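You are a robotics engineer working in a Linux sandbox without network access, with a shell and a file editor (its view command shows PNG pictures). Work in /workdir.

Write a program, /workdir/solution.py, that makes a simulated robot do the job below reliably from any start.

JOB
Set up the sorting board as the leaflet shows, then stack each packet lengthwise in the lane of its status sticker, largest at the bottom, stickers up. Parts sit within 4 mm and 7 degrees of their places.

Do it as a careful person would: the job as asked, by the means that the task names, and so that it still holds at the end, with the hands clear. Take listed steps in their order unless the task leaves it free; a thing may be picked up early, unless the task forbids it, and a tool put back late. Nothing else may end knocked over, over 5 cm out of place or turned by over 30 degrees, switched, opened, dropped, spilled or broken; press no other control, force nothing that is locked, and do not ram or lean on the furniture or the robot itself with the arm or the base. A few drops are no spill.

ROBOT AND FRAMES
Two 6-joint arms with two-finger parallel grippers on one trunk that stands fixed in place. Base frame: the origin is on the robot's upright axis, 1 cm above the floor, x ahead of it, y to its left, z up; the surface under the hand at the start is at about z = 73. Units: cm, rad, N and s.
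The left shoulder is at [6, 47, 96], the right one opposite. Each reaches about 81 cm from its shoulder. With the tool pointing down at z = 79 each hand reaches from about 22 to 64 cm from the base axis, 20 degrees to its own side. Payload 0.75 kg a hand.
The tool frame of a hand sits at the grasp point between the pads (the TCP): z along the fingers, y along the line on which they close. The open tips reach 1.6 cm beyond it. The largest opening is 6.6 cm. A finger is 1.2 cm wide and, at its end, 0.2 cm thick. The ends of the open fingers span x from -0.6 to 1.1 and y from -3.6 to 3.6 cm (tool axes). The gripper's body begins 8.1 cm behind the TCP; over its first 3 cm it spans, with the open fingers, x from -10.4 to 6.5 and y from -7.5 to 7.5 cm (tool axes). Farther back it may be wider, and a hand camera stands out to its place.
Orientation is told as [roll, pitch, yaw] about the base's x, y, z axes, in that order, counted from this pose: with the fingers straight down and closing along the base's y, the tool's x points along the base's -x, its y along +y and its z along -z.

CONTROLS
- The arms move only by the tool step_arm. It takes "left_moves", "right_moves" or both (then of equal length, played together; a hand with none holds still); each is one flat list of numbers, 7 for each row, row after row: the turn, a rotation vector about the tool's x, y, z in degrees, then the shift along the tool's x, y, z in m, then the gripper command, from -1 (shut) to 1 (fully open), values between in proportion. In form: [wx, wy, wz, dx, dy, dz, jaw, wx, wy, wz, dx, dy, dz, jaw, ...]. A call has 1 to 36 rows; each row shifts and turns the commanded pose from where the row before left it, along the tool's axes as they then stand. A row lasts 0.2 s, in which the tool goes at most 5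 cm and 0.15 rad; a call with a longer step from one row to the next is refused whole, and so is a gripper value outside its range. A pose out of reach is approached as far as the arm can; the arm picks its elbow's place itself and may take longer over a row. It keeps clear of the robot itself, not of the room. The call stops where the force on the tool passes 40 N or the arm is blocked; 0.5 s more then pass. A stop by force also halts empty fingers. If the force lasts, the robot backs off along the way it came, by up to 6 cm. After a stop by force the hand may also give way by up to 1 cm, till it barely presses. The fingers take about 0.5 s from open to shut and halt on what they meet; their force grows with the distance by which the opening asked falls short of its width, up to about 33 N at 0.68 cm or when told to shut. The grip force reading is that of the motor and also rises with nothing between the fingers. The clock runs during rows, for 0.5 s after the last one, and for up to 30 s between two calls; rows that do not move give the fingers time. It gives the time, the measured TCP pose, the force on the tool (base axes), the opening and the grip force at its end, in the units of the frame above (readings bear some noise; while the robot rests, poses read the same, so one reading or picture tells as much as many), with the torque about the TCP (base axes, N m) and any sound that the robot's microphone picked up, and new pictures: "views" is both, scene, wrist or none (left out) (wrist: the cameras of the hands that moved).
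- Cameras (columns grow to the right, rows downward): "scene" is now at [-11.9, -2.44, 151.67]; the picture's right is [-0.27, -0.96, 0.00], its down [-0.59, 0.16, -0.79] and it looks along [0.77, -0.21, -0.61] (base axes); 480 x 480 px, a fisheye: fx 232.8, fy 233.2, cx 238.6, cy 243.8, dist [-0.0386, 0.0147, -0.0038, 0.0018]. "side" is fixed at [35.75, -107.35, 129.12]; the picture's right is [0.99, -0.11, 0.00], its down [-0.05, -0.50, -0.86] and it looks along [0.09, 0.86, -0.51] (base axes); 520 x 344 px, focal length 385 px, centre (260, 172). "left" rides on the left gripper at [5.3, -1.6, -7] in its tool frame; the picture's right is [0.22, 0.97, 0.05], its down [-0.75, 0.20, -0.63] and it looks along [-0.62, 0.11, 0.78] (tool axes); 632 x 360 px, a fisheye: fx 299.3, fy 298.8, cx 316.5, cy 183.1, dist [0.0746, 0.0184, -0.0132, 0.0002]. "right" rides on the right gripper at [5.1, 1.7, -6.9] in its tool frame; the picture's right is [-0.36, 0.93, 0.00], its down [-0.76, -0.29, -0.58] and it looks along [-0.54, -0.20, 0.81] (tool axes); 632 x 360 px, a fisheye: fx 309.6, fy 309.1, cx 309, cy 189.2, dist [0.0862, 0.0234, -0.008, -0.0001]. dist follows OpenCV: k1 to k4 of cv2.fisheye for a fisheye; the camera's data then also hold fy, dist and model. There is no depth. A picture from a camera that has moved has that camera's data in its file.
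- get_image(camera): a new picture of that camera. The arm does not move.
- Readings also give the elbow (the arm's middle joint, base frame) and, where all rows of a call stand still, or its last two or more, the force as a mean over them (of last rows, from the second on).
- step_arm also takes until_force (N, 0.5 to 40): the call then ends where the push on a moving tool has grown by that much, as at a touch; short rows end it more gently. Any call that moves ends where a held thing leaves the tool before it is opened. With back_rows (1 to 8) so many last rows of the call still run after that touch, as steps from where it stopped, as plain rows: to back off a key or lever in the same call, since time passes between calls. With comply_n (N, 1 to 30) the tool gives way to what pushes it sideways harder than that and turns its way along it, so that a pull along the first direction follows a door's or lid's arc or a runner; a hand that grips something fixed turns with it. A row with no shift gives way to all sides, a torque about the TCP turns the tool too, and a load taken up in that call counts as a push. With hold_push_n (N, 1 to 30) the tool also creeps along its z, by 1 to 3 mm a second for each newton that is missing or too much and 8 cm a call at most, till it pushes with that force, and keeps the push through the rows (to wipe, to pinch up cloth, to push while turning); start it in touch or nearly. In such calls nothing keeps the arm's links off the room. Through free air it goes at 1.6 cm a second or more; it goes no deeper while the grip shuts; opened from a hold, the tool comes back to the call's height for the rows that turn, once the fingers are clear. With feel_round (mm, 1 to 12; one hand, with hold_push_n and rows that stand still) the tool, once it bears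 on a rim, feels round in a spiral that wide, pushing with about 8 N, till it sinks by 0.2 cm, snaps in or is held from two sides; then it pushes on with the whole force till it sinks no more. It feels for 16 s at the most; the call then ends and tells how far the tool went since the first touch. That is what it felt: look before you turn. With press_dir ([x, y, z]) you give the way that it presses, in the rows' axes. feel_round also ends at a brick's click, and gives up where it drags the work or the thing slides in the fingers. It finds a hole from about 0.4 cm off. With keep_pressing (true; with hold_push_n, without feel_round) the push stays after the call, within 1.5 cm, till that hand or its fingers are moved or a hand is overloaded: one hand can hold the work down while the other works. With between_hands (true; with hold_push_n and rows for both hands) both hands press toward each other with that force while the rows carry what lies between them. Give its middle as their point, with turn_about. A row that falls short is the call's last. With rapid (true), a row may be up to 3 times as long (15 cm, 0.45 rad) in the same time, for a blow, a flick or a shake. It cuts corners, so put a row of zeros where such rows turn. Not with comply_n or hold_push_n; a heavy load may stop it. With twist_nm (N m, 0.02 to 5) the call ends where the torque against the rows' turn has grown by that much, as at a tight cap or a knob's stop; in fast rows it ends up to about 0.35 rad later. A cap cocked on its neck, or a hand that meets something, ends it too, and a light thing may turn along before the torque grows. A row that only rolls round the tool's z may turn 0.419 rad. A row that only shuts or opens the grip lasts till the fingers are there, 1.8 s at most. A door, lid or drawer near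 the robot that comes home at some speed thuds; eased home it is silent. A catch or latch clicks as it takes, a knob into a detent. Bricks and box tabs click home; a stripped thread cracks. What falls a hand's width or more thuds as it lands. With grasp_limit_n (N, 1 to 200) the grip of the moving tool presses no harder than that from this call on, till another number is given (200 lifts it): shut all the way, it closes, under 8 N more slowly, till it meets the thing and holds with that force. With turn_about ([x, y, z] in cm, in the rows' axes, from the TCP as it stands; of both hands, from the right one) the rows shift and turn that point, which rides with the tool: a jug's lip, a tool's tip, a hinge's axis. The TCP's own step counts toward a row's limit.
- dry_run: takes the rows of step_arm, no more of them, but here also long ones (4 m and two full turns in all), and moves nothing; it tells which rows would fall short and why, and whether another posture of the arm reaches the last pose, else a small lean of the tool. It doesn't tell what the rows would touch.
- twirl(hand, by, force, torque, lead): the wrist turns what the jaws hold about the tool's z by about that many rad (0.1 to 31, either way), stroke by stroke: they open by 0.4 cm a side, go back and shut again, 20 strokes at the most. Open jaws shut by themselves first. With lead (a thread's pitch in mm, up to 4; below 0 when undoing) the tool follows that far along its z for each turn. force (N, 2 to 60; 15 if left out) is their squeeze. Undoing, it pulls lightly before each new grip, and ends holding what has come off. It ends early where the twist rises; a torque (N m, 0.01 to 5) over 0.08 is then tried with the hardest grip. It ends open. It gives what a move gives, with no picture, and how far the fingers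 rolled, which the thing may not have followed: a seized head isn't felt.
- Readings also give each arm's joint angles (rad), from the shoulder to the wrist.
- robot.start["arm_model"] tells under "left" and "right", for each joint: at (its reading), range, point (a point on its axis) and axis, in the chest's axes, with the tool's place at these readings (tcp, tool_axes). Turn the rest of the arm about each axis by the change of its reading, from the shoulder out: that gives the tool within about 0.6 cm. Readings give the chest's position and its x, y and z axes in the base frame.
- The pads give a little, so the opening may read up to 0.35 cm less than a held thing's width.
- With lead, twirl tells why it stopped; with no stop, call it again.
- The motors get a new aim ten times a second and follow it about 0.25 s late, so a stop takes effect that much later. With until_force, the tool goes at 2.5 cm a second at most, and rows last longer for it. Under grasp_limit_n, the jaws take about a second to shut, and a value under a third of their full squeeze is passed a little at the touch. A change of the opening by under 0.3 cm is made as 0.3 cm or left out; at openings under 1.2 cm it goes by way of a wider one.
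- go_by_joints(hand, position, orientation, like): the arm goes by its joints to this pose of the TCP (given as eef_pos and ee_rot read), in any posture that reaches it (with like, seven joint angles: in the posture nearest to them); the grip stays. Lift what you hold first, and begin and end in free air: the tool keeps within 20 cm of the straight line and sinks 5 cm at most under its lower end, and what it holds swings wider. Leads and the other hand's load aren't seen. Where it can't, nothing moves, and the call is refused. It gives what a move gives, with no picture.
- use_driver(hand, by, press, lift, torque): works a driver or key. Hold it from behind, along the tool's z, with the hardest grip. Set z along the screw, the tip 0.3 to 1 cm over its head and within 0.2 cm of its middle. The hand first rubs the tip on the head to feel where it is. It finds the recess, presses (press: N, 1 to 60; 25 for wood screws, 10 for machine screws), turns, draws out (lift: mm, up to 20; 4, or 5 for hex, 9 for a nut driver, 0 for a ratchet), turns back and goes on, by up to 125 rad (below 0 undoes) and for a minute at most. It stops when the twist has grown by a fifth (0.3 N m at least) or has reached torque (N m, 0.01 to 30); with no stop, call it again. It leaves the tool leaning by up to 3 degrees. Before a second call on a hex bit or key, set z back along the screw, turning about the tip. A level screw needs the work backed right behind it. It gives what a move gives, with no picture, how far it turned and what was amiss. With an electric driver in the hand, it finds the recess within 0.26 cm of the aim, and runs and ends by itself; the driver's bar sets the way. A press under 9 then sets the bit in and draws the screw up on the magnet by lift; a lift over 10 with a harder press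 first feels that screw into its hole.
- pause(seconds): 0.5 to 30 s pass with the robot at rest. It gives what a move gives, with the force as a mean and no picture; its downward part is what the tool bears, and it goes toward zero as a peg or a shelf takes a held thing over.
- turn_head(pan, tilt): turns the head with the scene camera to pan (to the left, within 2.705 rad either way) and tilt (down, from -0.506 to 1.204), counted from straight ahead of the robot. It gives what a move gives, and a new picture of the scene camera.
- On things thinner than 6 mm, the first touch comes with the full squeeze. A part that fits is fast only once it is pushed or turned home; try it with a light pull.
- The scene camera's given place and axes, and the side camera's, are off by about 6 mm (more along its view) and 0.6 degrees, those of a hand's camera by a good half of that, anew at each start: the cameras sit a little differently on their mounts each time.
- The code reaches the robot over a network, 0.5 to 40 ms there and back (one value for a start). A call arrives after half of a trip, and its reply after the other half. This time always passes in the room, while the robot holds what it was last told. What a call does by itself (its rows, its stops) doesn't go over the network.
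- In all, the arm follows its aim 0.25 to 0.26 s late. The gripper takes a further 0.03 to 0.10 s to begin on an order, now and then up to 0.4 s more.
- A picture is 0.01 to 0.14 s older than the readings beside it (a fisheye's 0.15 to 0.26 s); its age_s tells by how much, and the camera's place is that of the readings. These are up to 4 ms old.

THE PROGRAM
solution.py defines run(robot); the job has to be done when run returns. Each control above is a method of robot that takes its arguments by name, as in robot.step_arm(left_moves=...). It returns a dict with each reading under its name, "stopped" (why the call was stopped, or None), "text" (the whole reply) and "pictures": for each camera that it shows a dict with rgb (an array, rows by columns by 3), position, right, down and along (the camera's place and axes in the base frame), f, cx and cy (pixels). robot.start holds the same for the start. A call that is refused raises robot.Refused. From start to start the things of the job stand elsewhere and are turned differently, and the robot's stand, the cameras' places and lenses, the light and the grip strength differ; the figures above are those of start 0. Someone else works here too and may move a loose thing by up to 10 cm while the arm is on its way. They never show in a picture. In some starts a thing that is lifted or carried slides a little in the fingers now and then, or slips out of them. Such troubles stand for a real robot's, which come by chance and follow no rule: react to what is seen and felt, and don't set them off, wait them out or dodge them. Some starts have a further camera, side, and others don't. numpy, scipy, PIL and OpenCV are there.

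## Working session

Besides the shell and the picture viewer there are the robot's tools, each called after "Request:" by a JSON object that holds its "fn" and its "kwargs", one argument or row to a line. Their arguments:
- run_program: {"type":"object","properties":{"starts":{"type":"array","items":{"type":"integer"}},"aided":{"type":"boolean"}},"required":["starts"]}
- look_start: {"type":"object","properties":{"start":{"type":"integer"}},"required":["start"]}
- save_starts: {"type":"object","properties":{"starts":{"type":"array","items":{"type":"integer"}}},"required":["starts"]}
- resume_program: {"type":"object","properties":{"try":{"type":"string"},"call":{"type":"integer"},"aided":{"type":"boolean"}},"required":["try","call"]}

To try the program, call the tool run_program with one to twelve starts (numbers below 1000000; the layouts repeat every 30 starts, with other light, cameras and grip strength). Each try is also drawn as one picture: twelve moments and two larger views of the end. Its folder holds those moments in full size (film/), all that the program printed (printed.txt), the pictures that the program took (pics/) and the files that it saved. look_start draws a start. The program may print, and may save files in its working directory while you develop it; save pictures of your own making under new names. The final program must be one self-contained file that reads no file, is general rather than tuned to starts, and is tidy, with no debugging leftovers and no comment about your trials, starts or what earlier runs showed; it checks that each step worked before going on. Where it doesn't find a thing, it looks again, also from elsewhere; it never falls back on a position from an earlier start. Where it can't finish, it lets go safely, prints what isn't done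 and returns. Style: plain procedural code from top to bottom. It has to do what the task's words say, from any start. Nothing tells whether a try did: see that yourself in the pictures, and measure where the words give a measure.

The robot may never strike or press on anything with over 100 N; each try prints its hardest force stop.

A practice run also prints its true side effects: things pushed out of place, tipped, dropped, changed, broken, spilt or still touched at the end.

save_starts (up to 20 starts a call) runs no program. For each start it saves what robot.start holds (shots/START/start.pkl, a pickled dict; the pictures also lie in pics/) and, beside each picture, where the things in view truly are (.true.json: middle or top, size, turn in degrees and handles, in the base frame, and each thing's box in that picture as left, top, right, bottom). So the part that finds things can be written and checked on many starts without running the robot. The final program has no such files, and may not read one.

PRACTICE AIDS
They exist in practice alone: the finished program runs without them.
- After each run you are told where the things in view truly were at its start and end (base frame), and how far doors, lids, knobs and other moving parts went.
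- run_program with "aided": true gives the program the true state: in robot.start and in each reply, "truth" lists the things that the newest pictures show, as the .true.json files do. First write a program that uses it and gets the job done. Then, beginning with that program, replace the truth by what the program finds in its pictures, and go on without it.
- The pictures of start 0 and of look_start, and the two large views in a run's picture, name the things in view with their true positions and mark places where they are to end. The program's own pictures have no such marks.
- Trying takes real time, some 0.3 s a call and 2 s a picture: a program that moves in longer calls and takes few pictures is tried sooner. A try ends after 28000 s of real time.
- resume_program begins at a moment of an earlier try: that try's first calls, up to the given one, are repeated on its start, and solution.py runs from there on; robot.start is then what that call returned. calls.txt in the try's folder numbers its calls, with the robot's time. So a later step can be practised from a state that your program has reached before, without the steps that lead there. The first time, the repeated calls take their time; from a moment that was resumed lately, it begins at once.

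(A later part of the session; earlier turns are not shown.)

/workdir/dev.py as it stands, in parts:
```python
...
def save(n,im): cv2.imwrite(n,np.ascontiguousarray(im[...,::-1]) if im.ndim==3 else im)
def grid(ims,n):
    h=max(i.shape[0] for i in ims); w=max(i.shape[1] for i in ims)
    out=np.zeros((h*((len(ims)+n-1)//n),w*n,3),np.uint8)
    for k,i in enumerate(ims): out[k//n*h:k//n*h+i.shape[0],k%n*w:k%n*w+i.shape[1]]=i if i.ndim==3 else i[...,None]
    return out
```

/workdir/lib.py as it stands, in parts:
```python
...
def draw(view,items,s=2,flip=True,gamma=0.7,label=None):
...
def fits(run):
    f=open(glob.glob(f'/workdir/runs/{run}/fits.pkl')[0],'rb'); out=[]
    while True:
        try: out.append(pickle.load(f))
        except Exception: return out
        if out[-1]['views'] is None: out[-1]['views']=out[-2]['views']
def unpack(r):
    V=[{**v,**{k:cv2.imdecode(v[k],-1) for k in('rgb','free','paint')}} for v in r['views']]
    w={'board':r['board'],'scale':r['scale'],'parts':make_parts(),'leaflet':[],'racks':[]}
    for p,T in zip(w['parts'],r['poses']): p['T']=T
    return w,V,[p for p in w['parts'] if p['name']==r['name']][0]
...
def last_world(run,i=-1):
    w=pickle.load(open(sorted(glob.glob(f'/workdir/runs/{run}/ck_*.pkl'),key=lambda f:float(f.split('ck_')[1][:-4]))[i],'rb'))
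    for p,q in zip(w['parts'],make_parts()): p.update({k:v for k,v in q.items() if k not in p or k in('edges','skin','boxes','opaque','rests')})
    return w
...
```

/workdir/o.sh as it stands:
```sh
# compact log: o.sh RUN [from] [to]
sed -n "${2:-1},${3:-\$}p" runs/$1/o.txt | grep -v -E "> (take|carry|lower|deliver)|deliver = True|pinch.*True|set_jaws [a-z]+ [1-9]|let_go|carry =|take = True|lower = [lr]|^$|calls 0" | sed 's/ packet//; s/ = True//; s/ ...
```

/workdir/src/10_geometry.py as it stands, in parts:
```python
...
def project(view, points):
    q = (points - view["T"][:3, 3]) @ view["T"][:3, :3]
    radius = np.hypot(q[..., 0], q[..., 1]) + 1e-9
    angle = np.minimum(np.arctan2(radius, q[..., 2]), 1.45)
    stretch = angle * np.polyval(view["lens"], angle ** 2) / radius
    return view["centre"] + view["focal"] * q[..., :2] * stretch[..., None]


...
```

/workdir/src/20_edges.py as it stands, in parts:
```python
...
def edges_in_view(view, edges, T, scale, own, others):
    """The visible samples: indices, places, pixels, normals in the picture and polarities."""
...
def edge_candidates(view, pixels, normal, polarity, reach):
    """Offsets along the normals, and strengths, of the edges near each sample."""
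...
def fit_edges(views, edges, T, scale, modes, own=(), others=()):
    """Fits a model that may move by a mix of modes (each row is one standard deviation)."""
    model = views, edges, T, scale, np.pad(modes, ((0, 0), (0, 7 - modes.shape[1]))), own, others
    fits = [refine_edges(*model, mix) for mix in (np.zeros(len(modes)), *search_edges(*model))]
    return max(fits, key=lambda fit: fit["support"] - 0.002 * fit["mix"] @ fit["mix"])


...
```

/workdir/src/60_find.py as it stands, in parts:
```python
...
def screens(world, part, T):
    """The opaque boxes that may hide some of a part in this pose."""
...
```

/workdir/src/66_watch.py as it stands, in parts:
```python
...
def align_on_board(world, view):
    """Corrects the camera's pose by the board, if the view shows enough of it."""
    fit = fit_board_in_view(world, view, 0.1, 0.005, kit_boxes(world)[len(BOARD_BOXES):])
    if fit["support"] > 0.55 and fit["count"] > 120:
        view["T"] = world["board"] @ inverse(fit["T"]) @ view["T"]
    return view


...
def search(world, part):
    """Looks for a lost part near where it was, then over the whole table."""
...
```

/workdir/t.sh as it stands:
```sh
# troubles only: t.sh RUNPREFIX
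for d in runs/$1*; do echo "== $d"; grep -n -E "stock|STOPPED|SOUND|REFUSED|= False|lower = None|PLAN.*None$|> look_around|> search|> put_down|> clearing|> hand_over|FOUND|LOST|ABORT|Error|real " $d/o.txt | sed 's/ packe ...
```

Request:
{"fn": "run_program", "kwargs": {
  "starts": [46,47,48,49,50,52]
}}

```text
start 46: the program ran to its end; ended at 2024 s after 954 calls; force stops 1, the hardest at 40 N; side effects: none; picture: runs/022_start46/film.png
truly, at the start (base frame, cm): short lane divider middle [31.9, 25.3, 76.6], turned -172.0 degrees; short lane divider middle [32.5, 2.1, 76.6], turned 11.0 degrees; short lane divider middle [38.2, 23.9, 76.6], turned 6.0 degrees; short lane divider middle [33.9, 54.8, 76.6], turned -58.0 degrees; yellow lane sign middle [60.3, 53.4, 77.6], turned -85.0 degrees; blue lane sign middle [66.9, -27.9, 77.6], turned -85.0 degrees; green lane sign middle [60.0, 44.8, 77.6], turned -88.0 degrees; red lane sign middle [66.0, -17.4, 77.6], turned -85.0 degrees; large done packet middle [40.0, -34.2, 76.3], turned 79.0 degrees; large problem packet middle [37.7, 38.4, 76.5], turned -94.0 degrees; large in process packet middle [39.2, 5.0, 76.4], turned -153.0 degrees; large pending packet middle [41.4, -16.7, 76.2], turned -100.0 degrees; medium pending packet middle [32.4, 46.1, 75.8], turned 100.0 degrees; medium problem packet middle [52.5, 48.2, 76.1], turned -85.0 degrees; medium done packet middle [38.7, -24.6, 75.9], turned -95.0 degrees; small in process packet middle [51.1, 57.5, 75.6], turned -35.0 degrees
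truly, at the end (base frame, cm): short lane divider middle [55.1, 12.0, 77.5], turned -85.0 degrees; short lane divider middle [56.7, -8.5, 77.5], turned -85.0 degrees; short lane divider middle [55.9, 1.8, 77.5], turned -85.0 degrees; short lane divider middle [54.3, 22.4, 77.5], turned -85.0 degrees; yellow lane sign middle [43.5, 26.6, 77.9], turned 95.0 degrees; blue lane sign middle [44.4, 16.4, 77.9], turned -85.0 degrees; green lane sign middle [45.3, 6.1, 77.9], turned 95.0 degrees; red lane sign middle [46.1, -4.1, 77.9], turned -86.0 degrees; large done packet middle [55.4, 6.9, 77.2], turned -86.0 degrees; large problem packet middle [56.1, -3.3, 77.4], turned -85.0 degrees; large in process packet middle [54.4, 17.2, 77.3], turned -85.0 degrees; large pending packet middle [53.6, 27.5, 77.1], turned -85.0 degrees; medium pending packet middle [53.8, 27.4, 81.0], turned -85.0 degrees; medium problem packet middle [55.9, -3.2, 81.9], turned -85.0 degrees; medium done packet middle [55.3, 6.9, 81.3], turned -86.0 degrees; small in process packet middle [54.6, 17.1, 81.2], turned -86.0 degrees
Not done: small yellow packet is not in its place

start 47: the program ran to its end; ended at 1581 s after 694 calls; force stops 0; side effects: none; picture: runs/022_start47/film.png
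truly, at the start (base frame, cm): short lane divider middle [31.9, 0.2, 77.0], turned -3.0 degrees; short lane divider middle [33.2, -27.2, 77.0], turned -174.0 degrees; short lane divider middle [39.0, -1.7, 77.0], turned 14.0 degrees; short lane divider middle [42.7, -25.6, 77.0], turned -17.0 degrees; yellow lane sign middle [65.6, -51.5, 77.8], turned -88.0 degrees; blue lane sign middle [63.0, 19.5, 77.8], turned -88.0 degrees; green lane sign middle [65.3, -42.0, 77.8], turned 92.0 degrees; red lane sign middle [61.7, 28.1, 77.8], turned 95.0 degrees; large done packet middle [35.8, 22.2, 76.7], turned -87.0 degrees; large problem packet middle [55.3, 13.6, 76.9], turned 118.0 degrees; large in process packet middle [56.3, -39.2, 76.8], turned 46.0 degrees; large pending packet middle [45.0, -56.3, 76.6], turned -84.0 degrees; medium pending packet middle [34.6, 29.9, 76.2], turned 95.0 degrees; medium problem packet middle [43.2, -37.4, 76.5], turned -77.0 degrees; medium done packet middle [45.9, -46.1, 76.3], turned 88.0 degrees; small in process packet middle [49.6, 34.3, 76.0], turned 126.0 degrees
truly, at the end (base frame, cm): short lane divider middle [55.1, -2.4, 77.7], turned -88.0 degrees; short lane divider middle [56.1, -30.1, 77.7], turned 92.0 degrees; short lane divider middle [55.5, -11.6, 77.7], turned -88.0 degrees; short lane divider middle [55.8, -20.8, 77.7], turned -88.0 degrees; yellow lane sign middle [45.8, 2.0, 78.1], turned 92.0 degrees; blue lane sign middle [46.1, -7.4, 78.1], turned -88.0 degrees; green lane sign middle [46.4, -16.6, 78.1], turned 92.0 degrees; red lane sign middle [46.8, -25.7, 78.1], turned 92.0 degrees; large done packet middle [55.7, -16.1, 77.4], turned -88.0 degrees; large problem packet middle [55.9, -25.4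, 77.6], turned -88.0 degrees; large in process packet middle [55.1, -6.9, 77.5], turned -88.0 degrees; large pending packet middle [54.6, 2.3, 77.3], turned -88.0 degrees; medium pending packet middle [54.9, 2.1, 80.9], turned -88.0 degrees; medium problem packet middle [55.9, -25.5, 81.7], turned -88.0 degrees; medium done packet middle [55.7, -16.1, 81.1], turned -88.0 degrees; small in process packet middle [55.1, -6.9, 81.0], turned -88.0 degrees

start 48: the program ran to its end; ended at 1586 s after 726 calls; force stops 0; side effects: none; picture: runs/022_start48/film.png
truly, at the start (base frame, cm): short lane divider middle [36.0, 10.8, 76.0], turned -5.0 degrees; short lane divider middle [30.4, -15.3, 76.0], turned -9.0 degrees; short lane divider middle [43.9, 10.3, 76.0], turned 4.0 degrees; short lane divider middle [38.4, -14.9, 76.0], turned 21.0 degrees; yellow lane sign middle [68.4, 25.9, 76.8], turned -99.0 degrees; blue lane sign middle [59.9, -46.2, 76.8], turned -96.0 degrees; green lane sign middle [69.2, 34.8, 76.8], turned -97.0 degrees; red lane sign middle [60.9, -36.4, 76.8], turned -96.0 degrees; large done packet middle [39.2, -28.4, 75.7], turned -93.0 degrees; large problem packet middle [53.7, 40.0, 75.9], turned -100.0 degrees; large in process packet middle [42.3, 26.2, 75.8], turned 105.0 degrees; large pending packet middle [33.3, -49.4, 75.6], turned -88.0 degrees; medium pending packet middle [40.7, 39.8, 75.2], turned -1.0 degrees; medium problem packet middle [54.1, 22.0, 75.5], turned 106.0 degrees; medium done packet middle [30.8, -40.5, 75.3], turned 1.0 degrees; small in process packet middle [59.5, 31.1, 75.0], turned 88.0 degrees
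truly, at the end (base frame, cm): short lane divider middle [56.5, 4.5, 76.7], turned 84.0 degrees; short lane divider middle [53.3, -24.2, 76.7], turned -96.0 degrees; short lane divider middle [55.5, -5.0, 76.7], turned -96.0 degrees; short lane divider middle [54.5, -14.6, 76.7], turned -96.0 degrees; yellow lane sign middle [47.4, 10.3, 77.1], turned -96.0 degrees; blue lane sign middle [46.5, 0.7, 77.1], turned -96.0 degrees; green lane sign middle [45.4, -8.8, 77.1], turned -96.0 degrees; red lane sign middle [44.5, -18.4, 77.1], turned -96.0 degrees; large done packet middle [54.8, -9.8, 76.4], turned -96.0 degrees; large problem packet middle [54.0, -19.4, 76.6], turned -96.0 degrees; large in process packet middle [55.7, -0.3, 76.5], turned -96.0 degrees; large pending packet middle [56.8, 9.4, 76.3], turned -96.0 degrees; medium pending packet middle [57.0, 9.4, 80.0], turned -96.0 degrees; medium problem packet middle [53.9, -19.5, 80.9], turned -96.0 degrees; medium done packet middle [54.9, -9.7, 80.3], turned -96.0 degrees; small in process packet middle [55.7, -0.3, 80.2], turned -96.0 degrees

start 49: the program ran to its end; ended at 1529 s after 697 calls; force stops 0; side effects: none; picture: runs/022_start49/film.png
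truly, at the start (base frame, cm): short lane divider middle [30.0, 5.2, 76.4], turned -5.0 degrees; short lane divider middle [28.3, -13.8, 76.4], turned -4.0 degrees; short lane divider middle [38.5, 3.0, 76.4], turned -12.0 degrees; short lane divider middle [37.0, -17.8, 76.4], turned -8.0 degrees; yellow lane sign middle [57.3, -38.1, 77.2], turned -94.0 degrees; blue lane sign middle [62.4, 32.7, 77.2], turned -94.0 degrees; green lane sign middle [61.7, 23.0, 77.2], turned -94.0 degrees; red lane sign middle [56.5, -47.8, 77.2], turned -94.0 degrees; large done packet middle [37.5, -41.9, 76.1], turned 76.0 degrees; large problem packet middle [37.6, 17.7, 76.3], turned -95.0 degrees; large in process packet middle [34.7, -30.6, 76.2], turned 95.0 degrees; large pending packet middle [39.1, -52.3, 76.0], turned -96.0 degrees; medium pending packet middle [33.5, 31.4, 75.6], turned 76.0 degrees; medium problem packet middle [52.2, 19.1, 75.9], turned 69.0 degrees; medium done packet middle [36.0, 40.3, 75.7], turned 86.0 degrees; small in process packet middle [45.7, 28.2, 75.4], turned 16.0 degrees
truly, at the end (base frame, cm): short lane divider middle [51.6, 2.6, 77.1], turned 86.0 degrees; short lane divider middle [50.1, -16.4, 77.1], turned -94.0 degrees; short lane divider middle [50.8, -6.9, 77.1], turned -94.0 degrees; short lane divider middle [49.5, -25.9, 77.1], turned -94.0 degrees; yellow lane sign middle [42.5, 8.0, 77.5], turned -94.0 degrees; blue lane sign middle [41.8, -1.5, 77.5], turned -94.0 degrees; green lane sign middle [41.1, -11.0, 77.5], turned -94.0 degrees; red lane sign middle [40.4, -20.4, 77.5], turned -94.0 degrees; large done packet middle [50.5, -11.6, 76.9], turned -94.0 degrees; large problem packet middle [49.7, -21.1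, 77.0], turned -95.0 degrees; large in process packet middle [51.2, -2.1, 77.0], turned -94.0 degrees; large pending packet middle [51.8, 7.3, 76.8], turned -94.0 degrees; medium pending packet middle [51.8, 7.2, 80.4], turned -94.0 degrees; medium problem packet middle [49.9, -21.1, 81.2], turned -94.0 degrees; medium done packet middle [50.5, -11.6, 80.7], turned -94.0 degrees; small in process packet middle [50.9, -2.2, 80.6], turned -94.0 degrees

start 50: the program ran to its end; ended at 1555 s after 695 calls; force stops 0; side effects: none; picture: runs/022_start50/film.png
truly, at the start (base frame, cm): short lane divider middle [30.7, -0.1, 77.2], turned 6.0 degrees; short lane divider middle [33.7, -22.0, 77.2], turned -7.0 degrees; short lane divider middle [37.8, -0.8, 77.2], turned -13.0 degrees; short lane divider middle [41.1, -19.4, 77.2], turned -1.0 degrees; yellow lane sign middle [62.2, 22.2, 78.2], turned -87.0 degrees; blue lane sign middle [66.2, -39.4, 78.2], turned -87.0 degrees; green lane sign middle [61.7, 32.5, 78.2], turned -87.0 degrees; red lane sign middle [65.7, -48.7, 78.2], turned -87.0 degrees; large done packet middle [32.6, 35.7, 76.9], turned -173.0 degrees; large problem packet middle [37.1, 13.9, 77.1], turned -75.0 degrees; large in process packet middle [38.9, -45.0, 77.0], turned 91.0 degrees; large pending packet middle [43.8, -53.5, 76.8], turned -103.0 degrees; medium pending packet middle [35.9, 23.2, 76.4], turned 86.0 degrees; medium problem packet middle [48.0, 31.0, 76.7], turned 91.0 degrees; medium done packet middle [40.4, -34.7, 76.5], turned -95.0 degrees; small in process packet middle [57.1, -38.6, 76.2], turned 176.0 degrees
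truly, at the end (base frame, cm): short lane divider middle [54.7, 1.6, 78.1], turned -87.0 degrees; short lane divider middle [56.2, -28.7, 78.1], turned -87.0 degrees; short lane divider middle [55.1, -8.5, 78.1], turned -87.0 degrees; short lane divider middle [55.4, -18.7, 78.1], turned -87.0 degrees; yellow lane sign middle [44.4, 6.0, 78.5], turned -87.0 degrees; blue lane sign middle [44.9, -3.9, 78.5], turned -87.0 degrees; green lane sign middle [45.3, -14.0, 78.5], turned -87.0 degrees; red lane sign middle [45.8, -24.1, 78.5], turned 93.0 degrees; large done packet middle [55.4, -13.5, 77.8], turned -87.0 degrees; large problem packet middle [55.5, -23.7, 78.0], turned -88.0 degrees; large in process packet middle [54.9, -3.3, 77.9], turned -87.0 degrees; large pending packet middle [54.2, 6.4, 77.7], turned -87.0 degrees; medium pending packet middle [54.3, 6.6, 81.5], turned -87.0 degrees; medium problem packet middle [55.8, -23.7, 82.4], turned -88.0 degrees; medium done packet middle [55.2, -13.6, 81.8], turned -88.0 degrees; small in process packet middle [54.7, -3.4, 81.7], turned -87.0 degrees

start 52: the program ran to its end; ended at 1598 s after 695 calls; force stops 0; side effects: none; picture: runs/022_start52/film.png
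truly, at the start (base frame, cm): short lane divider middle [30.9, 8.5, 75.7], turned -30.0 degrees; short lane divider middle [28.9, -12.9, 75.7], turned -10.0 degrees; short lane divider middle [39.7, 5.6, 75.7], turned -179.0 degrees; short lane divider middle [34.6, -18.1, 75.7], turned -39.0 degrees; yellow lane sign middle [57.1, -48.0, 76.5], turned 83.0 degrees; blue lane sign middle [56.1, -39.2, 76.5], turned -99.0 degrees; green lane sign middle [64.5, 22.1, 76.5], turned 83.0 degrees; red lane sign middle [64.6, 31.3, 76.5], turned -99.0 degrees; large done packet middle [28.9, -41.3, 75.4], turned -64.0 degrees; large problem packet middle [38.9, 21.0, 75.6], turned -83.0 degrees; large in process packet middle [46.2, -49.9, 75.5], turned -95.0 degrees; large pending packet middle [33.7, -31.4, 75.3], turned -78.0 degrees; medium pending packet middle [42.7, 28.8, 74.9], turned 89.0 degrees; medium problem packet middle [55.7, 18.3, 75.2], turned 94.0 degrees; medium done packet middle [46.5, -41.3, 75.0], turned 94.0 degrees; small in process packet middle [38.7, 40.4, 74.7], turned -95.0 degrees
truly, at the end (base frame, cm): short lane divider middle [53.4, 2.6, 76.4], turned 83.0 degrees; short lane divider middle [51.1, -16.8, 76.4], turned -97.0 degrees; short lane divider middle [52.2, -7.2, 76.4], turned 83.0 degrees; short lane divider middle [49.9, -26.5, 76.4], turned -97.0 degrees; yellow lane sign middle [44.5, 8.5, 76.8], turned 83.0 degrees; blue lane sign middle [43.3, -1.2, 76.8], turned -97.0 degrees; green lane sign middle [42.1, -10.9, 76.8], turned 83.0 degrees; red lane sign middle [40.9, -20.4, 76.8], turned -98.0 degrees; large done packet middle [51.6, -12.1, 76.1], turned -97.0 degrees; large problem packet middle [50.5, -21.7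, 76.3], turned -97.0 degrees; large in process packet middle [52.7, -2.2, 76.2], turned -97.0 degrees; large pending packet middle [53.8, 7.3, 76.1], turned -97.0 degrees; medium pending packet middle [53.9, 7.4, 79.7], turned -97.0 degrees; medium problem packet middle [50.5, -21.7, 80.6], turned -97.0 degrees; medium done packet middle [51.7, -12.1, 80.0], turned -97.0 degrees; small in process packet middle [52.7, -2.2, 79.9], turned -97.0 degrees
```

```bash
cd /workdir && cp -r src bak/src_022; cat >> truth.txt <<'E'
022_start46 55.1 12.0 56.7 -8.5 55.9 1.8 54.3 22.4 43.5 26.6 44.4 16.4 45.3 6.1 46.1 -4.1 55.4 6.9 56.1 -3.3 54.4 17.2 53.6 27.5 53.8 27.4 55.9 -3.2 55.3 6.9 54.6 17.1
022_start47 55.1 -2.4 56.1 -30.1 55.5 -11.6 55.8 -20.8 45.8 2.0 46.1 -7.4 46.4 -16.6 46.8 -25.7 55.7 -16.1 55.9 -25.4 55.1 -6.9 54.6 2.3 54.9 2.1 55.9 -25.5 55.7 -16.1 55.1 -6.9
022_start48 56.5 4.5 53.3 -24.2 55.5 -5.0 54.5 -14.6 47.4 10.3 46.5 0.7 45.4 -8.8 44.5 -18.4 54.8 -9.8 54.0 -19.4 55.7 -0.3 56.8 9.4 57.0 9.4 53.9 -19.5 54.9 -9.7 55.7 -0.3
022_start49 51.6 2.6 50.1 -16.4 50.8 -6.9 49.5 -25.9 42.5 8.0 41.8 -1.5 41.1 -11.0 40.4 -20.4 50.5 -11.6 49.7 -21.1 51.2 -2.1 51.8 7.3 51.8 7.2 49.9 -21.1 50.5 -11.6 50.9 -2.2
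022_start50 54.7 1.6 56.2 -28.7 55.1 -8.5 55.4 -18.7 44.4 6.0 44.9 -3.9 45.3 -14.0 45.8 -24.1 55.4 -13.5 55.5 -23.7 54.9 -3.3 54.2 6.4 54.3 6.6 55.8 -23.7 55.2 -13.6 54.7 -3.4
022_start52 53.4 2.6 51.1 -16.8 52.2 -7.2 49.9 -26.5 44.5 8.5 43.3 -1.2 42.1 -10.9 40.9 -20.4 51.6 -12.1 50.5 -21.7 52.7 -2.2 53.8 7.3 53.9 7.4 50.5 -21.7 51.7 -12.1 52.7 -2.2
E
python3 m76.py 022; sed -i 's/| cut -c1-140;/| sed "s\/; the commanded.*\/\/; s\/stopped in \/\/; s\/\\[.yellow., .blue., .green., .red.\\] missing \\[\\]\/\/" | cut -c1-120;/' t.sh; sh t.sh 022
```

```text
022_start46 k 1.032 -0.2,-0.3 -1.7,0.7 -1.6,-0.0 -1.1,0.1 0.8,-1.1 -3.6,1.9 -1.2,-0.2 0.3,-1.2 div [ 1.7  1.   0.5 -0. ] max 4.1
022_start47 k 0.925 1.4,1.2 0.0,0.6 -1.4,0.9 -3.1,0.5 -0.1,-1.6 -0.0,-0.4 1.4,1.2 -1.4,0.9 div [0.3 1.  0.7 0.3] max 3.1
022_start48 k 0.962 -1.1,0.1 0.8,-0.0 -1.9,-0.7 -1.0,0.7 1.0,0.9 -0.0,-1.1 -0.2,1.2 -1.9,-0.7 div [ 1.1  0.9  0.9 -1.2] max 2.1
022_start49 k 0.951 0.3,0.5 -0.7,0.3 0.3,0.7 -0.6,-0.2 -0.5,-1.2 1.3,0.4 0.3,0.5 -2.6,-0.5 div [ 0.9 -0.2 -0.2  0.8] max 2.7
022_start50 k 1.010 1.0,0.7 -2.7,-0.1 0.7,1.8 -1.7,-2.0 -0.6,-0.0 0.3,-0.3 -1.0,-0.2 -1.3,0.9 div [ 1.   0.3 -1.4  1.9] max 2.7
022_start52 k 0.973 -0.3,-1.2 0.5,-0.5 -1.5,1.1 -2.1,-0.6 -1.2,0.5 0.5,-0.5 0.7,-1.1 -1.5,1.1 div [-0.4 -0.3  0.5  0.4] max 2.2
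true, own, diff: mean [-0.59  0.07 -0.12 -0.15  0.48 -0.22] sd [1.2  0.88 1.19 0.93 0.57 0.51]
== runs/022_start46
1 #100 stock True k 1.034 [54.71 11.7 74.9 ] 4.5 
754 #544 STOPPED row 23 (left hand): the held thing left the tool
756 #545 deliver = False 
760 #547 > search medium red
761 #547 > look_around [37.7 10.6 91.6]
788 #558 FOUND medium red [40.93 14.43 75.33] up [0.48 0.02 0.87]
926 #636 STOPPED row 11 (right hand): the held thing left the tool
927 #636 glide right 1.20 True = False calls 1 mm [-0.4 -0.4 1.6] deg 0.4 F [1. 1. 0.]
933 #638 > search small green
934 #638 > look_around [ 57. -25.4 83. ]
957 #649 FOUND small green [ 57.65 -25.61 73.88] up [0. 0. 1.]
1088 #724 STOPPED row 11 (right hand): the held thing left the tool
1089 #724 glide right 1.20 True = False calls 1 mm [ 0.2 -0. -0.8] deg 0.6 F [ 1. 1. -0.]
1095 #726 > search small red
1096 #726 > look_around [ 36.8 -32.7 82.6]
1111 #740 FOUND small red [ 37.62 -33.2 74. ] up [ 0. -0. 1.]
1161 #766 glide left 0.70 True = False calls 1 mm [ 2.2 -0. 13.5] deg 1.2 F [ 1. 8. 22.]
1163 #767 take = False 
1164 #767 > look_around [65.1 32.2 75.6]
1183 #787 glide left 0.70 True = False calls 1 mm [ 1.4 0.1 12.9] deg 1.3 F [-4. 6. 19.]
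1185 #788 take = False 
1186 #788 > look_around [65.1 32.3 75.5]
1205 #809 glide left 0.70 True = False calls 1 mm [ 1.4 -1.5 13.9] deg 1.2 F [ 1. 5. 18.]
1207 #810 take = False 
1208 #810 > look_around [65.1 32.2 75.7]
1228 #835 settle left [0.2 0.2 0.4] = False calls 1 mm [ 2. 1.1 14.1] deg 0.7 F [-13. 4. 14.]
1230 #836 take = False 
1231 #836 > look_around [65.1 32.3 75.5]
1250 #856 glide left 0.70 True = False calls 1 mm [-0.1 0.7 13.9] deg 0.9 F [-4. 6. 23.]
1252 #857 take = False 
1253 #857 > look_around [65.1 32.3 75.5]
1274 #881 STOPPED row 1 (left hand): the force on the tool passed its limit at 40 N (the readings are from after the sto
1275 #881 set_jaws left 0 = False open 6.02 N 0.0
1277 #882 pinch left small yellow l[l38 tip[ 0. -2.9 1.7] r0 c4.4] = False 
1279 #883 take = False 
1280 #883 > look_around [65.1 32.2 75.6]
1299 #901 glide left 0.70 True = False calls 1 mm [1.7 1.7 8.3] deg 0.3 F [-20. 3. 13.]
1301 #902 take = False 
1302 #902 > look_around [65. 32.1 75.6]
1321 #919 glide left 0.70 True = False calls 1 mm [1.8 1.7 8.2] deg 0.4 F [-21. 4. 14.]
1323 #920 take = False 
1324 #920 > look_around [65.1 32.1 75.6]
1344 #941 settle left [0.2 0.2 0.3] = False calls 1 mm [3. 1.8 8. ] deg 1.2 F [12. 4. 11.]
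1346 #942 take = False 
1347 #942 > look_around [64.9 32.2 75.6]
1376:END 2024.0 #954 real 2037 cpu 161 MB 483
ly:2/1.6 lb:1/0.5 lg:2/0.4 lr:2/0.5 my:1/1.5 mg:1/1.5 mr:2/2.0 sy:9/151.3 sb:1/1.0 sg:3/0.4 sr:3/1.5 ys:1/1.4 bs:3/1.0 gs:1/0.5 rs:1/1.2 d1:1/1.8 d2:1/1.3 d3:1/1.5 d4:1/0.8 
== runs/022_start47
1 #103 stock True k 0.926 [ 56.07 -11.33 75.38] 2.6 
79 #153 lower = None 
81 #154 deliver = False 
1042:END 1580.7 #694 real 1618 cpu 115 MB 378
ly:1/3.3 lb:1/1.6 lg:2/1.7 lr:2/1.2 my:1/2.7 mg:1/1.5 mr:1/0.5 sy:1/3.3 sb:2/1.6 sg:1/1.5 sr:2/1.3 ys:1/0.7 bs:1/0.8 gs:1/0.7 rs:2/0.5 d1:1/0.7 d2:1/1.0 d3:1/1.9 d4:1/1.6 
== runs/022_start48
1 #101 stock True k 0.962 [55.65 -5.52 74.34] -6.5 
1087 #681 inspect = False 
1184:END 1586.1 #726 real 1644 cpu 126 MB 379
ly:2/0.7 lb:1/2.0 lg:1/0.9 lr:2/2.0 my:1/1.6 mg:1/1.7 mr:2/1.9 sy:2/0.9 sb:3/1.7 sg:1/1.3 sr:2/2.3 ys:1/0.5 bs:1/0.5 gs:1/0.3 rs:1/0.8 d1:1/1.2 d2:2/1.1 d3:1/1.3 d4:1/2.5 
== runs/022_start49
1 #104 stock True k 0.950 [51.04 -6.35 74.67] -3.4 
1052:END 1529.2 #697 real 1570 cpu 111 MB 379
ly:2/0.7 lb:1/1.3 lg:1/0.9 lr:2/1.2 my:1/2.0 mg:2/1.2 mr:2/2.7 sy:1/0.5 sb:1/2.1 sg:2/1.0 sr:1/1.0 ys:1/0.6 bs:1/0.5 gs:1/1.0 rs:1/1.2 d1:2/1.6 d2:1/1.2 d3:1/1.1 d4:1/0.6 
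== runs/022_start50
1 #103 stock True k 1.011 [54.81 -8.8 75.44] 2.6 
491 #395 STOPPED row 15 (right hand): the held thing left the tool
493 #396 deliver = False 
497 #398 > search large yellow
498 #398 > look_around [ 48.7 -37.4 91.6]
533 #409 FOUND large yellow [ 51.22 -40.39 74.68] up [-0. 0. 1.]
1080:END 1554.8 #695 real 1618 cpu 130 MB 639
ly:3/1.9 lb:1/2.2 lg:2/1.6 lr:1/2.1 my:1/0.7 mg:1/1.8 mr:2/1.6 sy:1/0.7 sb:1/2.0 sg:2/2.6 sr:2/1.8 ys:1/0.8 bs:1/0.8 gs:1/0.9 rs:1/0.6 d1:1/1.6 d2:1/1.5 d3:1/0.4 d4:1/1.5 
== runs/022_start52
1 #100 stock True k 0.972 [51.99 -7.33 74.1 ] -7.1 
703 #477 confirm medium red = False seat mm [-226.8 190.9 -55.5] deg 96.9
705 #478 take = False 
706 #478 > look_around [30. -0. 75.2]
714 #500 confirm medium red = False seat mm [-226.8 190.9 -55.5] deg 96.9
716 #500 confirm medium red 0.33 = False seat mm [-226.8 190.9 -55.5] deg 96.9
718 #500 confirm medium red = False seat mm [-226.8 190.9 -55.5] deg 96.9
720 #500 confirm medium red 0.33 = False seat mm [-226.8 190.9 -55.5] deg 96.9
731 #500 FOUND medium red [30.98 -5.39 73.38] up [-0. -0. 1.]
1126:END 1598.0 #695 real 1653 cpu 130 MB 481
ly:2/1.7 lb:1/1.3 lg:1/1.6 lr:2/1.8 my:1/1.4 mg:1/1.3 mr:3/0.9 sy:1/2.0 sb:2/1.7 sg:2/0.9 sr:1/1.2 ys:1/0.6 bs:1/0.5 gs:1/0.8 rs:2/0.8 d1:1/0.6 d2:1/1.2 d3:1/0.2 d4:1/1.5 
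```

```bash
cd /workdir && cat > m81.py <<'E'
from lib import *
import re
D=[]
for d in sorted(glob.glob('runs/01[678]_*')+glob.glob('runs/02[12]_*')):
    run=d[5:]; txt=open(d+'/o.txt').read(); F=fits(run); W=last_world(run)
    for m in re.finditer(r'fit(\d+) (\w+ \w+ packet) v1[^\n]*\n[^\n]*confirm \2 = True seat mm \[(.*?)\][^\n]*\n[^\n]*deliver = True',txt):
        if np.abs(np.array(m.group(3).split(),float)).max()<8:
            n=int(m.group(1)); r=F[n]; h=F[n-1]; D.append(dict(run=run,r=r,held=[F[n-3],F[n-2],F[n-1]],first=F[n-6],camera=W['arms'][r['views'][0]['hand']]['camera']))
pickle.dump(D,open('placed.pkl','wb')); print(len(D))
E
python3 m81.py; cat > m82.py <<'E'
from lib import *
D=pickle.load(open('placed.pkl','rb')); R={}
for d in D:
    r=d['r']; w,V,p=unpack(r); v=align_on_board(w,V[0]); k=w['scale']; o=screens(w,p,r['T'])
    f=fit_edges([v],p['edges'],r['T'],k,np.diag([.2,.2,.002,.001,.001,.03]),p['opaque'],o); T=f['T']
    i,pts,px,n,pol=edges_in_view(v,p['edges'],T,k,p['opaque'],o); off,pw=edge_candidates(v,px,n,pol,4); j=(pw*np.exp(-.5*(off/2.2)**2)).argmax(1); a=np.arange(len(j)); off,pw=off[a,j],pw[a,j]
    E=p['edges'][i]; out=np.cross(E[:,3:6],Z); rate=((project(v,pts+.01*k*out@T[:3,:3].T)-px)*n).sum(1)/.01
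    ids=np.cumsum(np.r_[0,(np.abs(np.diff(p['edges'][:,3:6],axis=0)).sum(1)>1e-6)|(np.linalg.norm(np.diff(p['edges'][:,:3],axis=0),axis=1)>.5)])[i]
    row=np.full(20,np.nan)
    for e in list(range(4,8))+list(range(12,20)):
        m=(ids==e)&(pw>.03)
        if m.sum()>=4: row[e]=np.median(off[m]/rate[m])*10
    R.setdefault(r['name'],[]).append(row)
import warnings; warnings.simplefilter('ignore')
print('outward mm: box(-y,+x,+y,-x) label sticker')
for n,a in sorted(R.items()):
    a=np.array(a); m=np.nanmedian(a,0); print('%13s'%n[:-7],len(a),m[4:8].round(1),m[12:16].round(1),m[16:].round(1),'n',(~np.isnan(a[:,4:8])).sum(0),'sd',np.nanstd(a,0)[[4,6,12,16]].round(1))
E
python3 m82.py
```

```text
183
outward mm: box(-y,+x,+y,-x) label sticker
   large blue 17 [ 0.6  0.3 -0.6  0.1] [-0.1  0.  -0.   0. ] [-0.2 -0.1 -0.   0. ] n [ 9 17 10 17] sd [0.5 0.5 0.1 0.3]
  large green 16 [ 0.3  0.  -0.8  0.1] [-0.1 -0.   0.2 -0. ] [-0.3 -0.3 -0.1 -0.1] n [ 5 16 11 16] sd [0.1 0.4 0.  0.1]
    large red 16 [ 0.1  0.  -1.4  0.2] [-0.1  0.  -0.2 -0.1] [-0.3 -0.1 -0.   0.1] n [ 9 16  9 16] sd [0.1 0.8 0.1 0.1]
 large yellow 16 [ 0.2  0.2 -1.1 -0.1] [-0.1 -0.1  0.1  0.1] [-0.3 -0.1 -0.  -0. ] n [ 6 16 11 16] sd [0.2 0.5 0.1 0.1]
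 medium green 17 [ 0.1  0.  -0.1  0. ] [-0.  -0.  -0.2 -0. ] [-0.3 -0.2 -0.1 -0.1] n [13 17 15 17] sd [0.4 0.8 0.1 0.1]
   medium red 16 [-0.3 -0.1 -0.1 -0.2] [-0.1 -0.1 -0.3 -0. ] [-0.3 -0.1 -0.1 -0.1] n [12 16 11 16] sd [0.2 0.8 0.1 0.2]
medium yellow 16 [-0.1  0.   0.2 -0.4] [-0.  -0.1 -0.3  0. ] [-0.3 -0.3 -0.   0. ] n [15 16 16 16] sd [0.3 0.6 0.  0.1]
   small blue 18 [ 0.1  0.1 -0.1  0. ] [ 0.1 -0.  -0.4  0. ] [-0.2 -0.1  0.5 -0. ] n [12 18 18 18] sd [0.2 0.6 0.1 0.1]
  small green 18 [-0.1 -0.1  0.  -0.2] [ 0.1 -0.   0.  -0.1] [ 0.3 -0.2  0.4  0.1] n [17 18 18 18] sd [0.4 0.6 0.3 0.1]
    small red 17 [-0.2 -0.1  0.1 -0.2] [ 0.2 -0.  -0.1 -0. ] [ 0.3 -0.   0.4 -0. ] n [16 17 17 17] sd [0.4 0.8 0.4 0.2]
 small yellow 16 [ 0.3 -0.1  0.4 -0. ] [ 0.1 -0.   0.  -0.1] [ 0.2 -0.2  0.5 -0.1] n [12 16 16 16] sd [0.3 1.  0.1 0.1]
```

```bash
cd /workdir && grep -n "confirm medium red" runs/022_start46/o.txt | tail -4 | cut -c1-130; sh o.sh 022_start46 1130 1163 | cut -c1-130; grep "PLAN small yellow" runs/022_start46/o.txt | tail -9 | cut -c36-130; python3 - <<'E'
from lib import *
import re
L=open('runs/022_start46/o.txt').read().split('\n'); ns=[int(re.search(r'fit(\d+)',l).group(1)) for l in L[1150:1180] if 'fit' in l and 'small yellow' in l]; F=fits('022_start46'); ims=[]
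for n in ns[1:3]:
    r=F[n]; w,V,p=unpack(r)
    for v in V[:3]: ims.append(draw(v,[(edges_in_view(v,p['edges'],r['fit']['T'],w['scale'],p['opaque'],[])[2],(255,0,255))],1,label=str(n)))
save('v/a.png',grid(ims[:4],2))
E
```

```text
745:1192.8 #540   confirm medium red packet = True seat mm [  6.1 517.3 -57.8] deg 0.7
838:1299.0 #591   confirm medium red packet = True seat mm [-144.6  194.3  -48.2] deg 86.4
842:1302.0 #594   confirm medium red packet = True seat mm [-144.7  194.6  -48. ] deg 86.5
869:1323.9 #606   confirm medium red packet = True seat mm [-1.8  0.9  0.1] deg 0.2
750 fit319 small red v1 sup 0.53 paint 0.97 n 134 mm [-0.2 0.4 1. ] deg [-0. 0.1 0.2]
751 glide right True mm [2.1 -0.9 0.3] deg 0.5 F [1. 3. 2.]
752 fit322 small red v1 sup 0.50 paint 0.97 n 136 mm [-0. 0.4 0.1] deg [0.6 0. 0.2]
753 glide right True mm [1.1 0.1 3.4] deg 0.7 F [2. 3. 1.]
754 settle right mm [-0.3 0.3 -1.2] deg 0.2 F [2. 3. 2.]
756 glide right 1.20 True mm [-1.1 -0.3 0.9] deg 0.4 F [2. 3. -4.]
758 fit325 small red v1 sup 0.64 paint 0.97 n 166 mm [-1.4 0. -0.4] deg [-0. -0. -0.]
758 confirm small red seat mm [-1.4 0.1 -0.4] deg 0.0
758 PLAN small yellow move(l[l38 tip[0. -2.9 1.2] r0 c4.1] -> l[l38 tip[0. -2.9 1.2] r0 c0.9] at [53.5 27.2 82.8] yaw -86 last Tru
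762 fit327 small yellow v1 sup 0.73 paint 0.96 n 190 mm [0.4 -0.6 -0.5] deg [-0.1 -0. 0.7]
762 confirm small yellow seat mm [119. 42. -85.1] deg 90.0
763 glide left True mm [1.4 -2.2 -5.8] deg 1.0 F [3. -0. 2.]
764 settle left [0.2 0.2 0.3] mm [0.8 -0.8 -0.5] deg 1.6 F [-7. -1. -2.]
765 fit328 small yellow v1 sup 0.64 paint 0.93 n 199 mm [0.3 -0.3 0.1] deg [0.1 -0.1 0.3]
765 confirm small yellow seat mm [119.2 41.6 -85. ] deg 89.8
766 glide left True = False mm [2.2 -0. 13.5] deg 1.2 F [1. 8. 22.]
767 glide left 1.20 True mm [0.5 -1.3 -2.7] deg 0.8 F [2. 0. -5.]
767 take = False 
t move(l[l38 tip[ 0.  -2.9  1.2] r0 c4.1] -> l[l38 tip[ 0.  -2.9  1.2] r0 c0.9] at [53.5 27.2 8
t move(l[l38 tip[ 0.  -2.9  1.2] r0 c4.2] -> l[l38 tip[ 0.  -2.9  1.2] r0 c1.0] at [53.5 27.2 8
t move(l[l38 tip[ 0.  -2.9  1.2] r0 c4.2] -> l[l38 tip[ 0.  -2.9  1.2] r0 c1.1] at [53.5 27.2 8
t move(l[l38 tip[ 0.  -2.9  1.2] r0 c3.9] -> l[l38 tip[ 0.  -2.9  1.2] r0 c1.0] at [53.5 27.2 8
t move(l[l30 tip[ 0.  -2.9  1.2] r0 c3.9] -> l[l30 tip[ 0.  -2.9  1.2] r0 c1.0] at [53.5 27.2 8
t move(l[l38 tip[ 0.  -2.9  1.7] r0 c4.4] -> l[l38 tip[ 0.  -2.9  1.7] r0 c1.0] at [53.5 27.2 8
t move(l[l45 tip[ 0.  -2.9  1.7] r0 c4.8] -> l[l45 tip[ 0.  -2.9  1.7] r0 c1.1] at [53.5 27.2 8
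t move(l[l45 tip[ 0.  -2.9  1.7] r0 c4.8] -> l[l45 tip[ 0.  -2.9  1.7] r0 c1.1] at [53.5 27.2 8
t move(l[l45 tip[ 0.  -2.9  1.7] r0 c4.7] -> l[l45 tip[ 0.  -2.9  1.7] r0 c1.1] at [53.5 27.2 8
```

View /workdir/v/a.png

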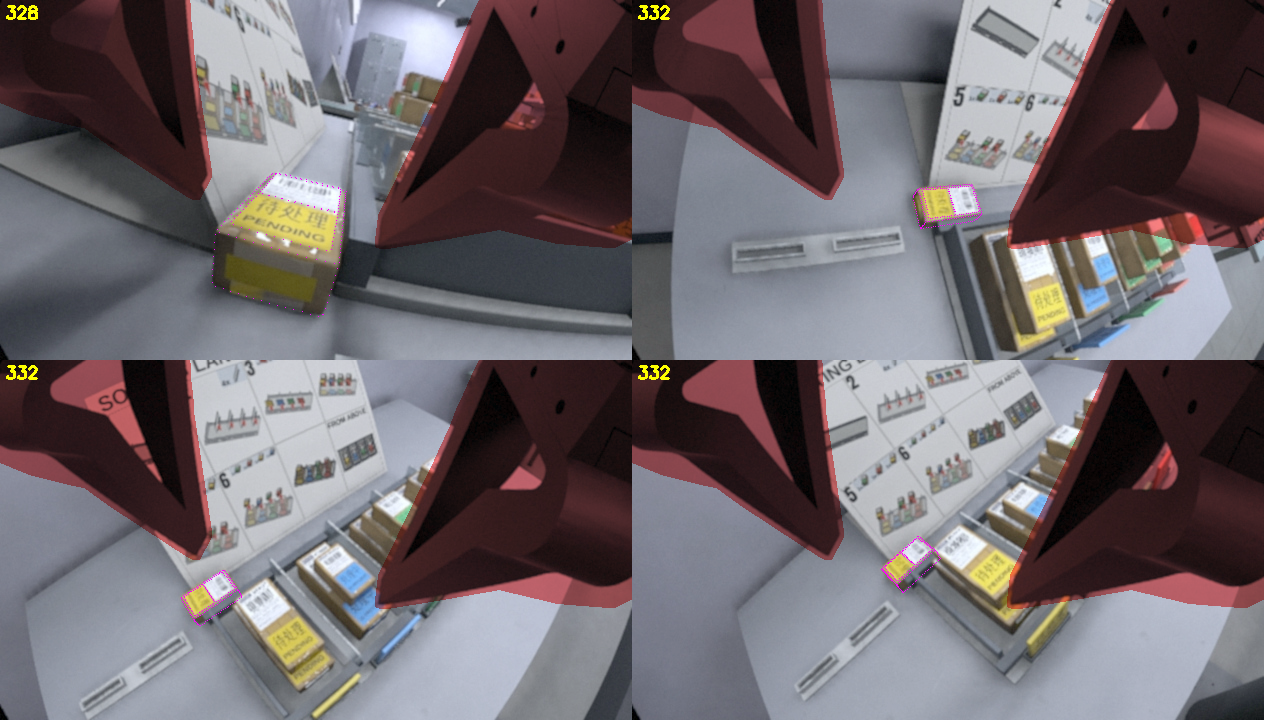

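```bash
cd /workdir && cat > m83.py <<'E'
import re,glob,sys,numpy as np
np.set_printoptions(precision=2,suppress=True,linewidth=170)
A=[]
for d in sorted(sum((glob.glob('runs/%s*'%a) for a in sys.argv[1:]),[])):
    L=open(d+'/o.txt').read().split('\n'); num=lambda l:np.array(re.search(r'mm \[(.*?)\]',l).group(1).split(),float)
    for i,l in enumerate(L):
        if ' settle ' in l: s=num(l); calls=int(re.search(r'calls (\d+)',l).group(1))
        m=re.search(r'lower = (.)\[l(-?\d+) tip\[(.*?)\] r(-?\d+)',l)
        if m: h=[m.group(1)=='l',float(m.group(2)),*map(float,m.group(3).split()),float(m.group(4))]
        m=re.search(r'confirm (\w+) \w+ packet = True seat',l)
        if m and 'deliver = True' in L[i+1] and np.abs(num(l)).max()<8: A.append(np.r_[num(l),s,h,'lms'.index(m.group(1)[0]),calls])
A=np.array(A); print(len(A),'err mean',A[:,:3].mean(0),'sd',A[:,:3].std(0),'settle sd',A[:,3:6].std(0),'calls',np.bincount(A[:,-1].astype(int)))
D=A[:,:2]-A[:,3:5]
for name,col,edges in (('lean',7,[-90,0,20,34,42,90]),('roll',11,[-30,-5,-1,1,5,30]),('size',12,[0,1,2,3]),('z',5,[-5,-1,0,1,5]),('hand',6,[0,1,2]),('offset',9,[-7,-2,-.5,.5,2,7]),('calls',13,[0,1,2,3,9])):
    print(name,'; '.join('%d: %s+-%s'%(m.sum(),D[m].mean(0),D[m].std(0)) for a,b in zip(edges,edges[1:]) for m in [(A[:,col]>=a)&(A[:,col]<b)] if m.sum()>2))
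E
python3 m83.py 016 017 018 021 022;python3 m83.py 022 | head -1; cat m18.py | head -30
```

```text
183 err mean [-0.26  0.05 -0.24] sd [1.07 0.86 0.45] settle sd [0.59 0.56 0.99] calls [95 38 21 19  6  3  1]
lean 3: [-0.8  0.1]+-[0.57 0.43]; 88: [-0.06 -0.1 ]+-[0.92 0.59]; 60: [-0.18  0.1 ]+-[0.76 0.57]; 15: [-0.43  0.16]+-[1.11 0.63]; 17: [-0.71  0.09]+-[1.09 0.53]
roll 4: [-1.25  0.4 ]+-[0.54 0.65]; 177: [-0.17  0.01]+-[0.92 0.57]
size 65: [-0.36 -0.01]+-[0.81 0.49]; 49: [-0.03  0.1 ]+-[0.79 0.51]; 69: [-0.18 -0.04]+-[1.07 0.71]
z 38: [-0.16  0.04]+-[1.07 0.6 ]; 76: [-0.3   0.06]+-[0.93 0.53]; 46: [-0.07 -0.1 ]+-[0.87 0.7 ]; 23: [-0.2  -0.01]+-[0.67 0.48]
hand 128: [-0.21  0.  ]+-[0.9 0.6]; 55: [-0.17  0.01]+-[0.98 0.58]
offset 23: [-1.11  0.14]+-[0.72 0.5 ]; 57: [-0.36  0.04]+-[0.89 0.62]; 101: [ 0.08 -0.04]+-[0.83 0.59]
calls 95: [-0.14  0.05]+-[0.89 0.63]; 38: [-0.19 -0.08]+-[0.97 0.62]; 21: [-0.35 -0.09]+-[0.91 0.45]; 29: [-0.31  0.04]+-[0.96 0.48]
69 err mean [-0.2  -0.01 -0.28] sd [1.04 0.78 0.46] settle sd [0.55 0.54 1.07] calls [33 16  6 10  2  2]
from m15 import *
for s in range(int(sys.argv[1]),int(sys.argv[2])):
    w=fake(s); note_table(w); assign_seats(w); t0=time.time(); out=[]; w['parts']=[p for p in w['parts'] if p['T'] is not None]
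    def make_move(w,p,m):
        p['tries']+=1; p['T']=m['T']; c=m['take']['cost']+m['leave']['cost']*m['last']; g=m['take']['grasp']; off=abs(apply(g,TIP)[1]); H=m['take']['hand']!=m['leave']['hand']
        if H: p['T']=w['board']@p['seat']
        tag=''
        if p['kind']=='sign' and m['take']['roll']: tag='(r%.0f l%.0f)'%(abs(m['take']['roll'])/DEG,abs(np.arcsin(g[1,2]))/DEG)
        if p['kind']=='packet' and off>3: tag='(o%.1f)'%off
        if tag or c>4 or H or (p['kind']!='packet' and not m['last']): out.append(''.join(x[0] for x in p['name'].split())+':%.0f'%c+('' if m['last'] else 'H' if H else 'P' if m['depth'] else 'T')+tag)
    sys.modules["lib"].make_move=make_move; print(s,'' if work(w) else 'FAIL',sum(p['tries'] for p in w['parts']),' '.join(out),flush=True)
```

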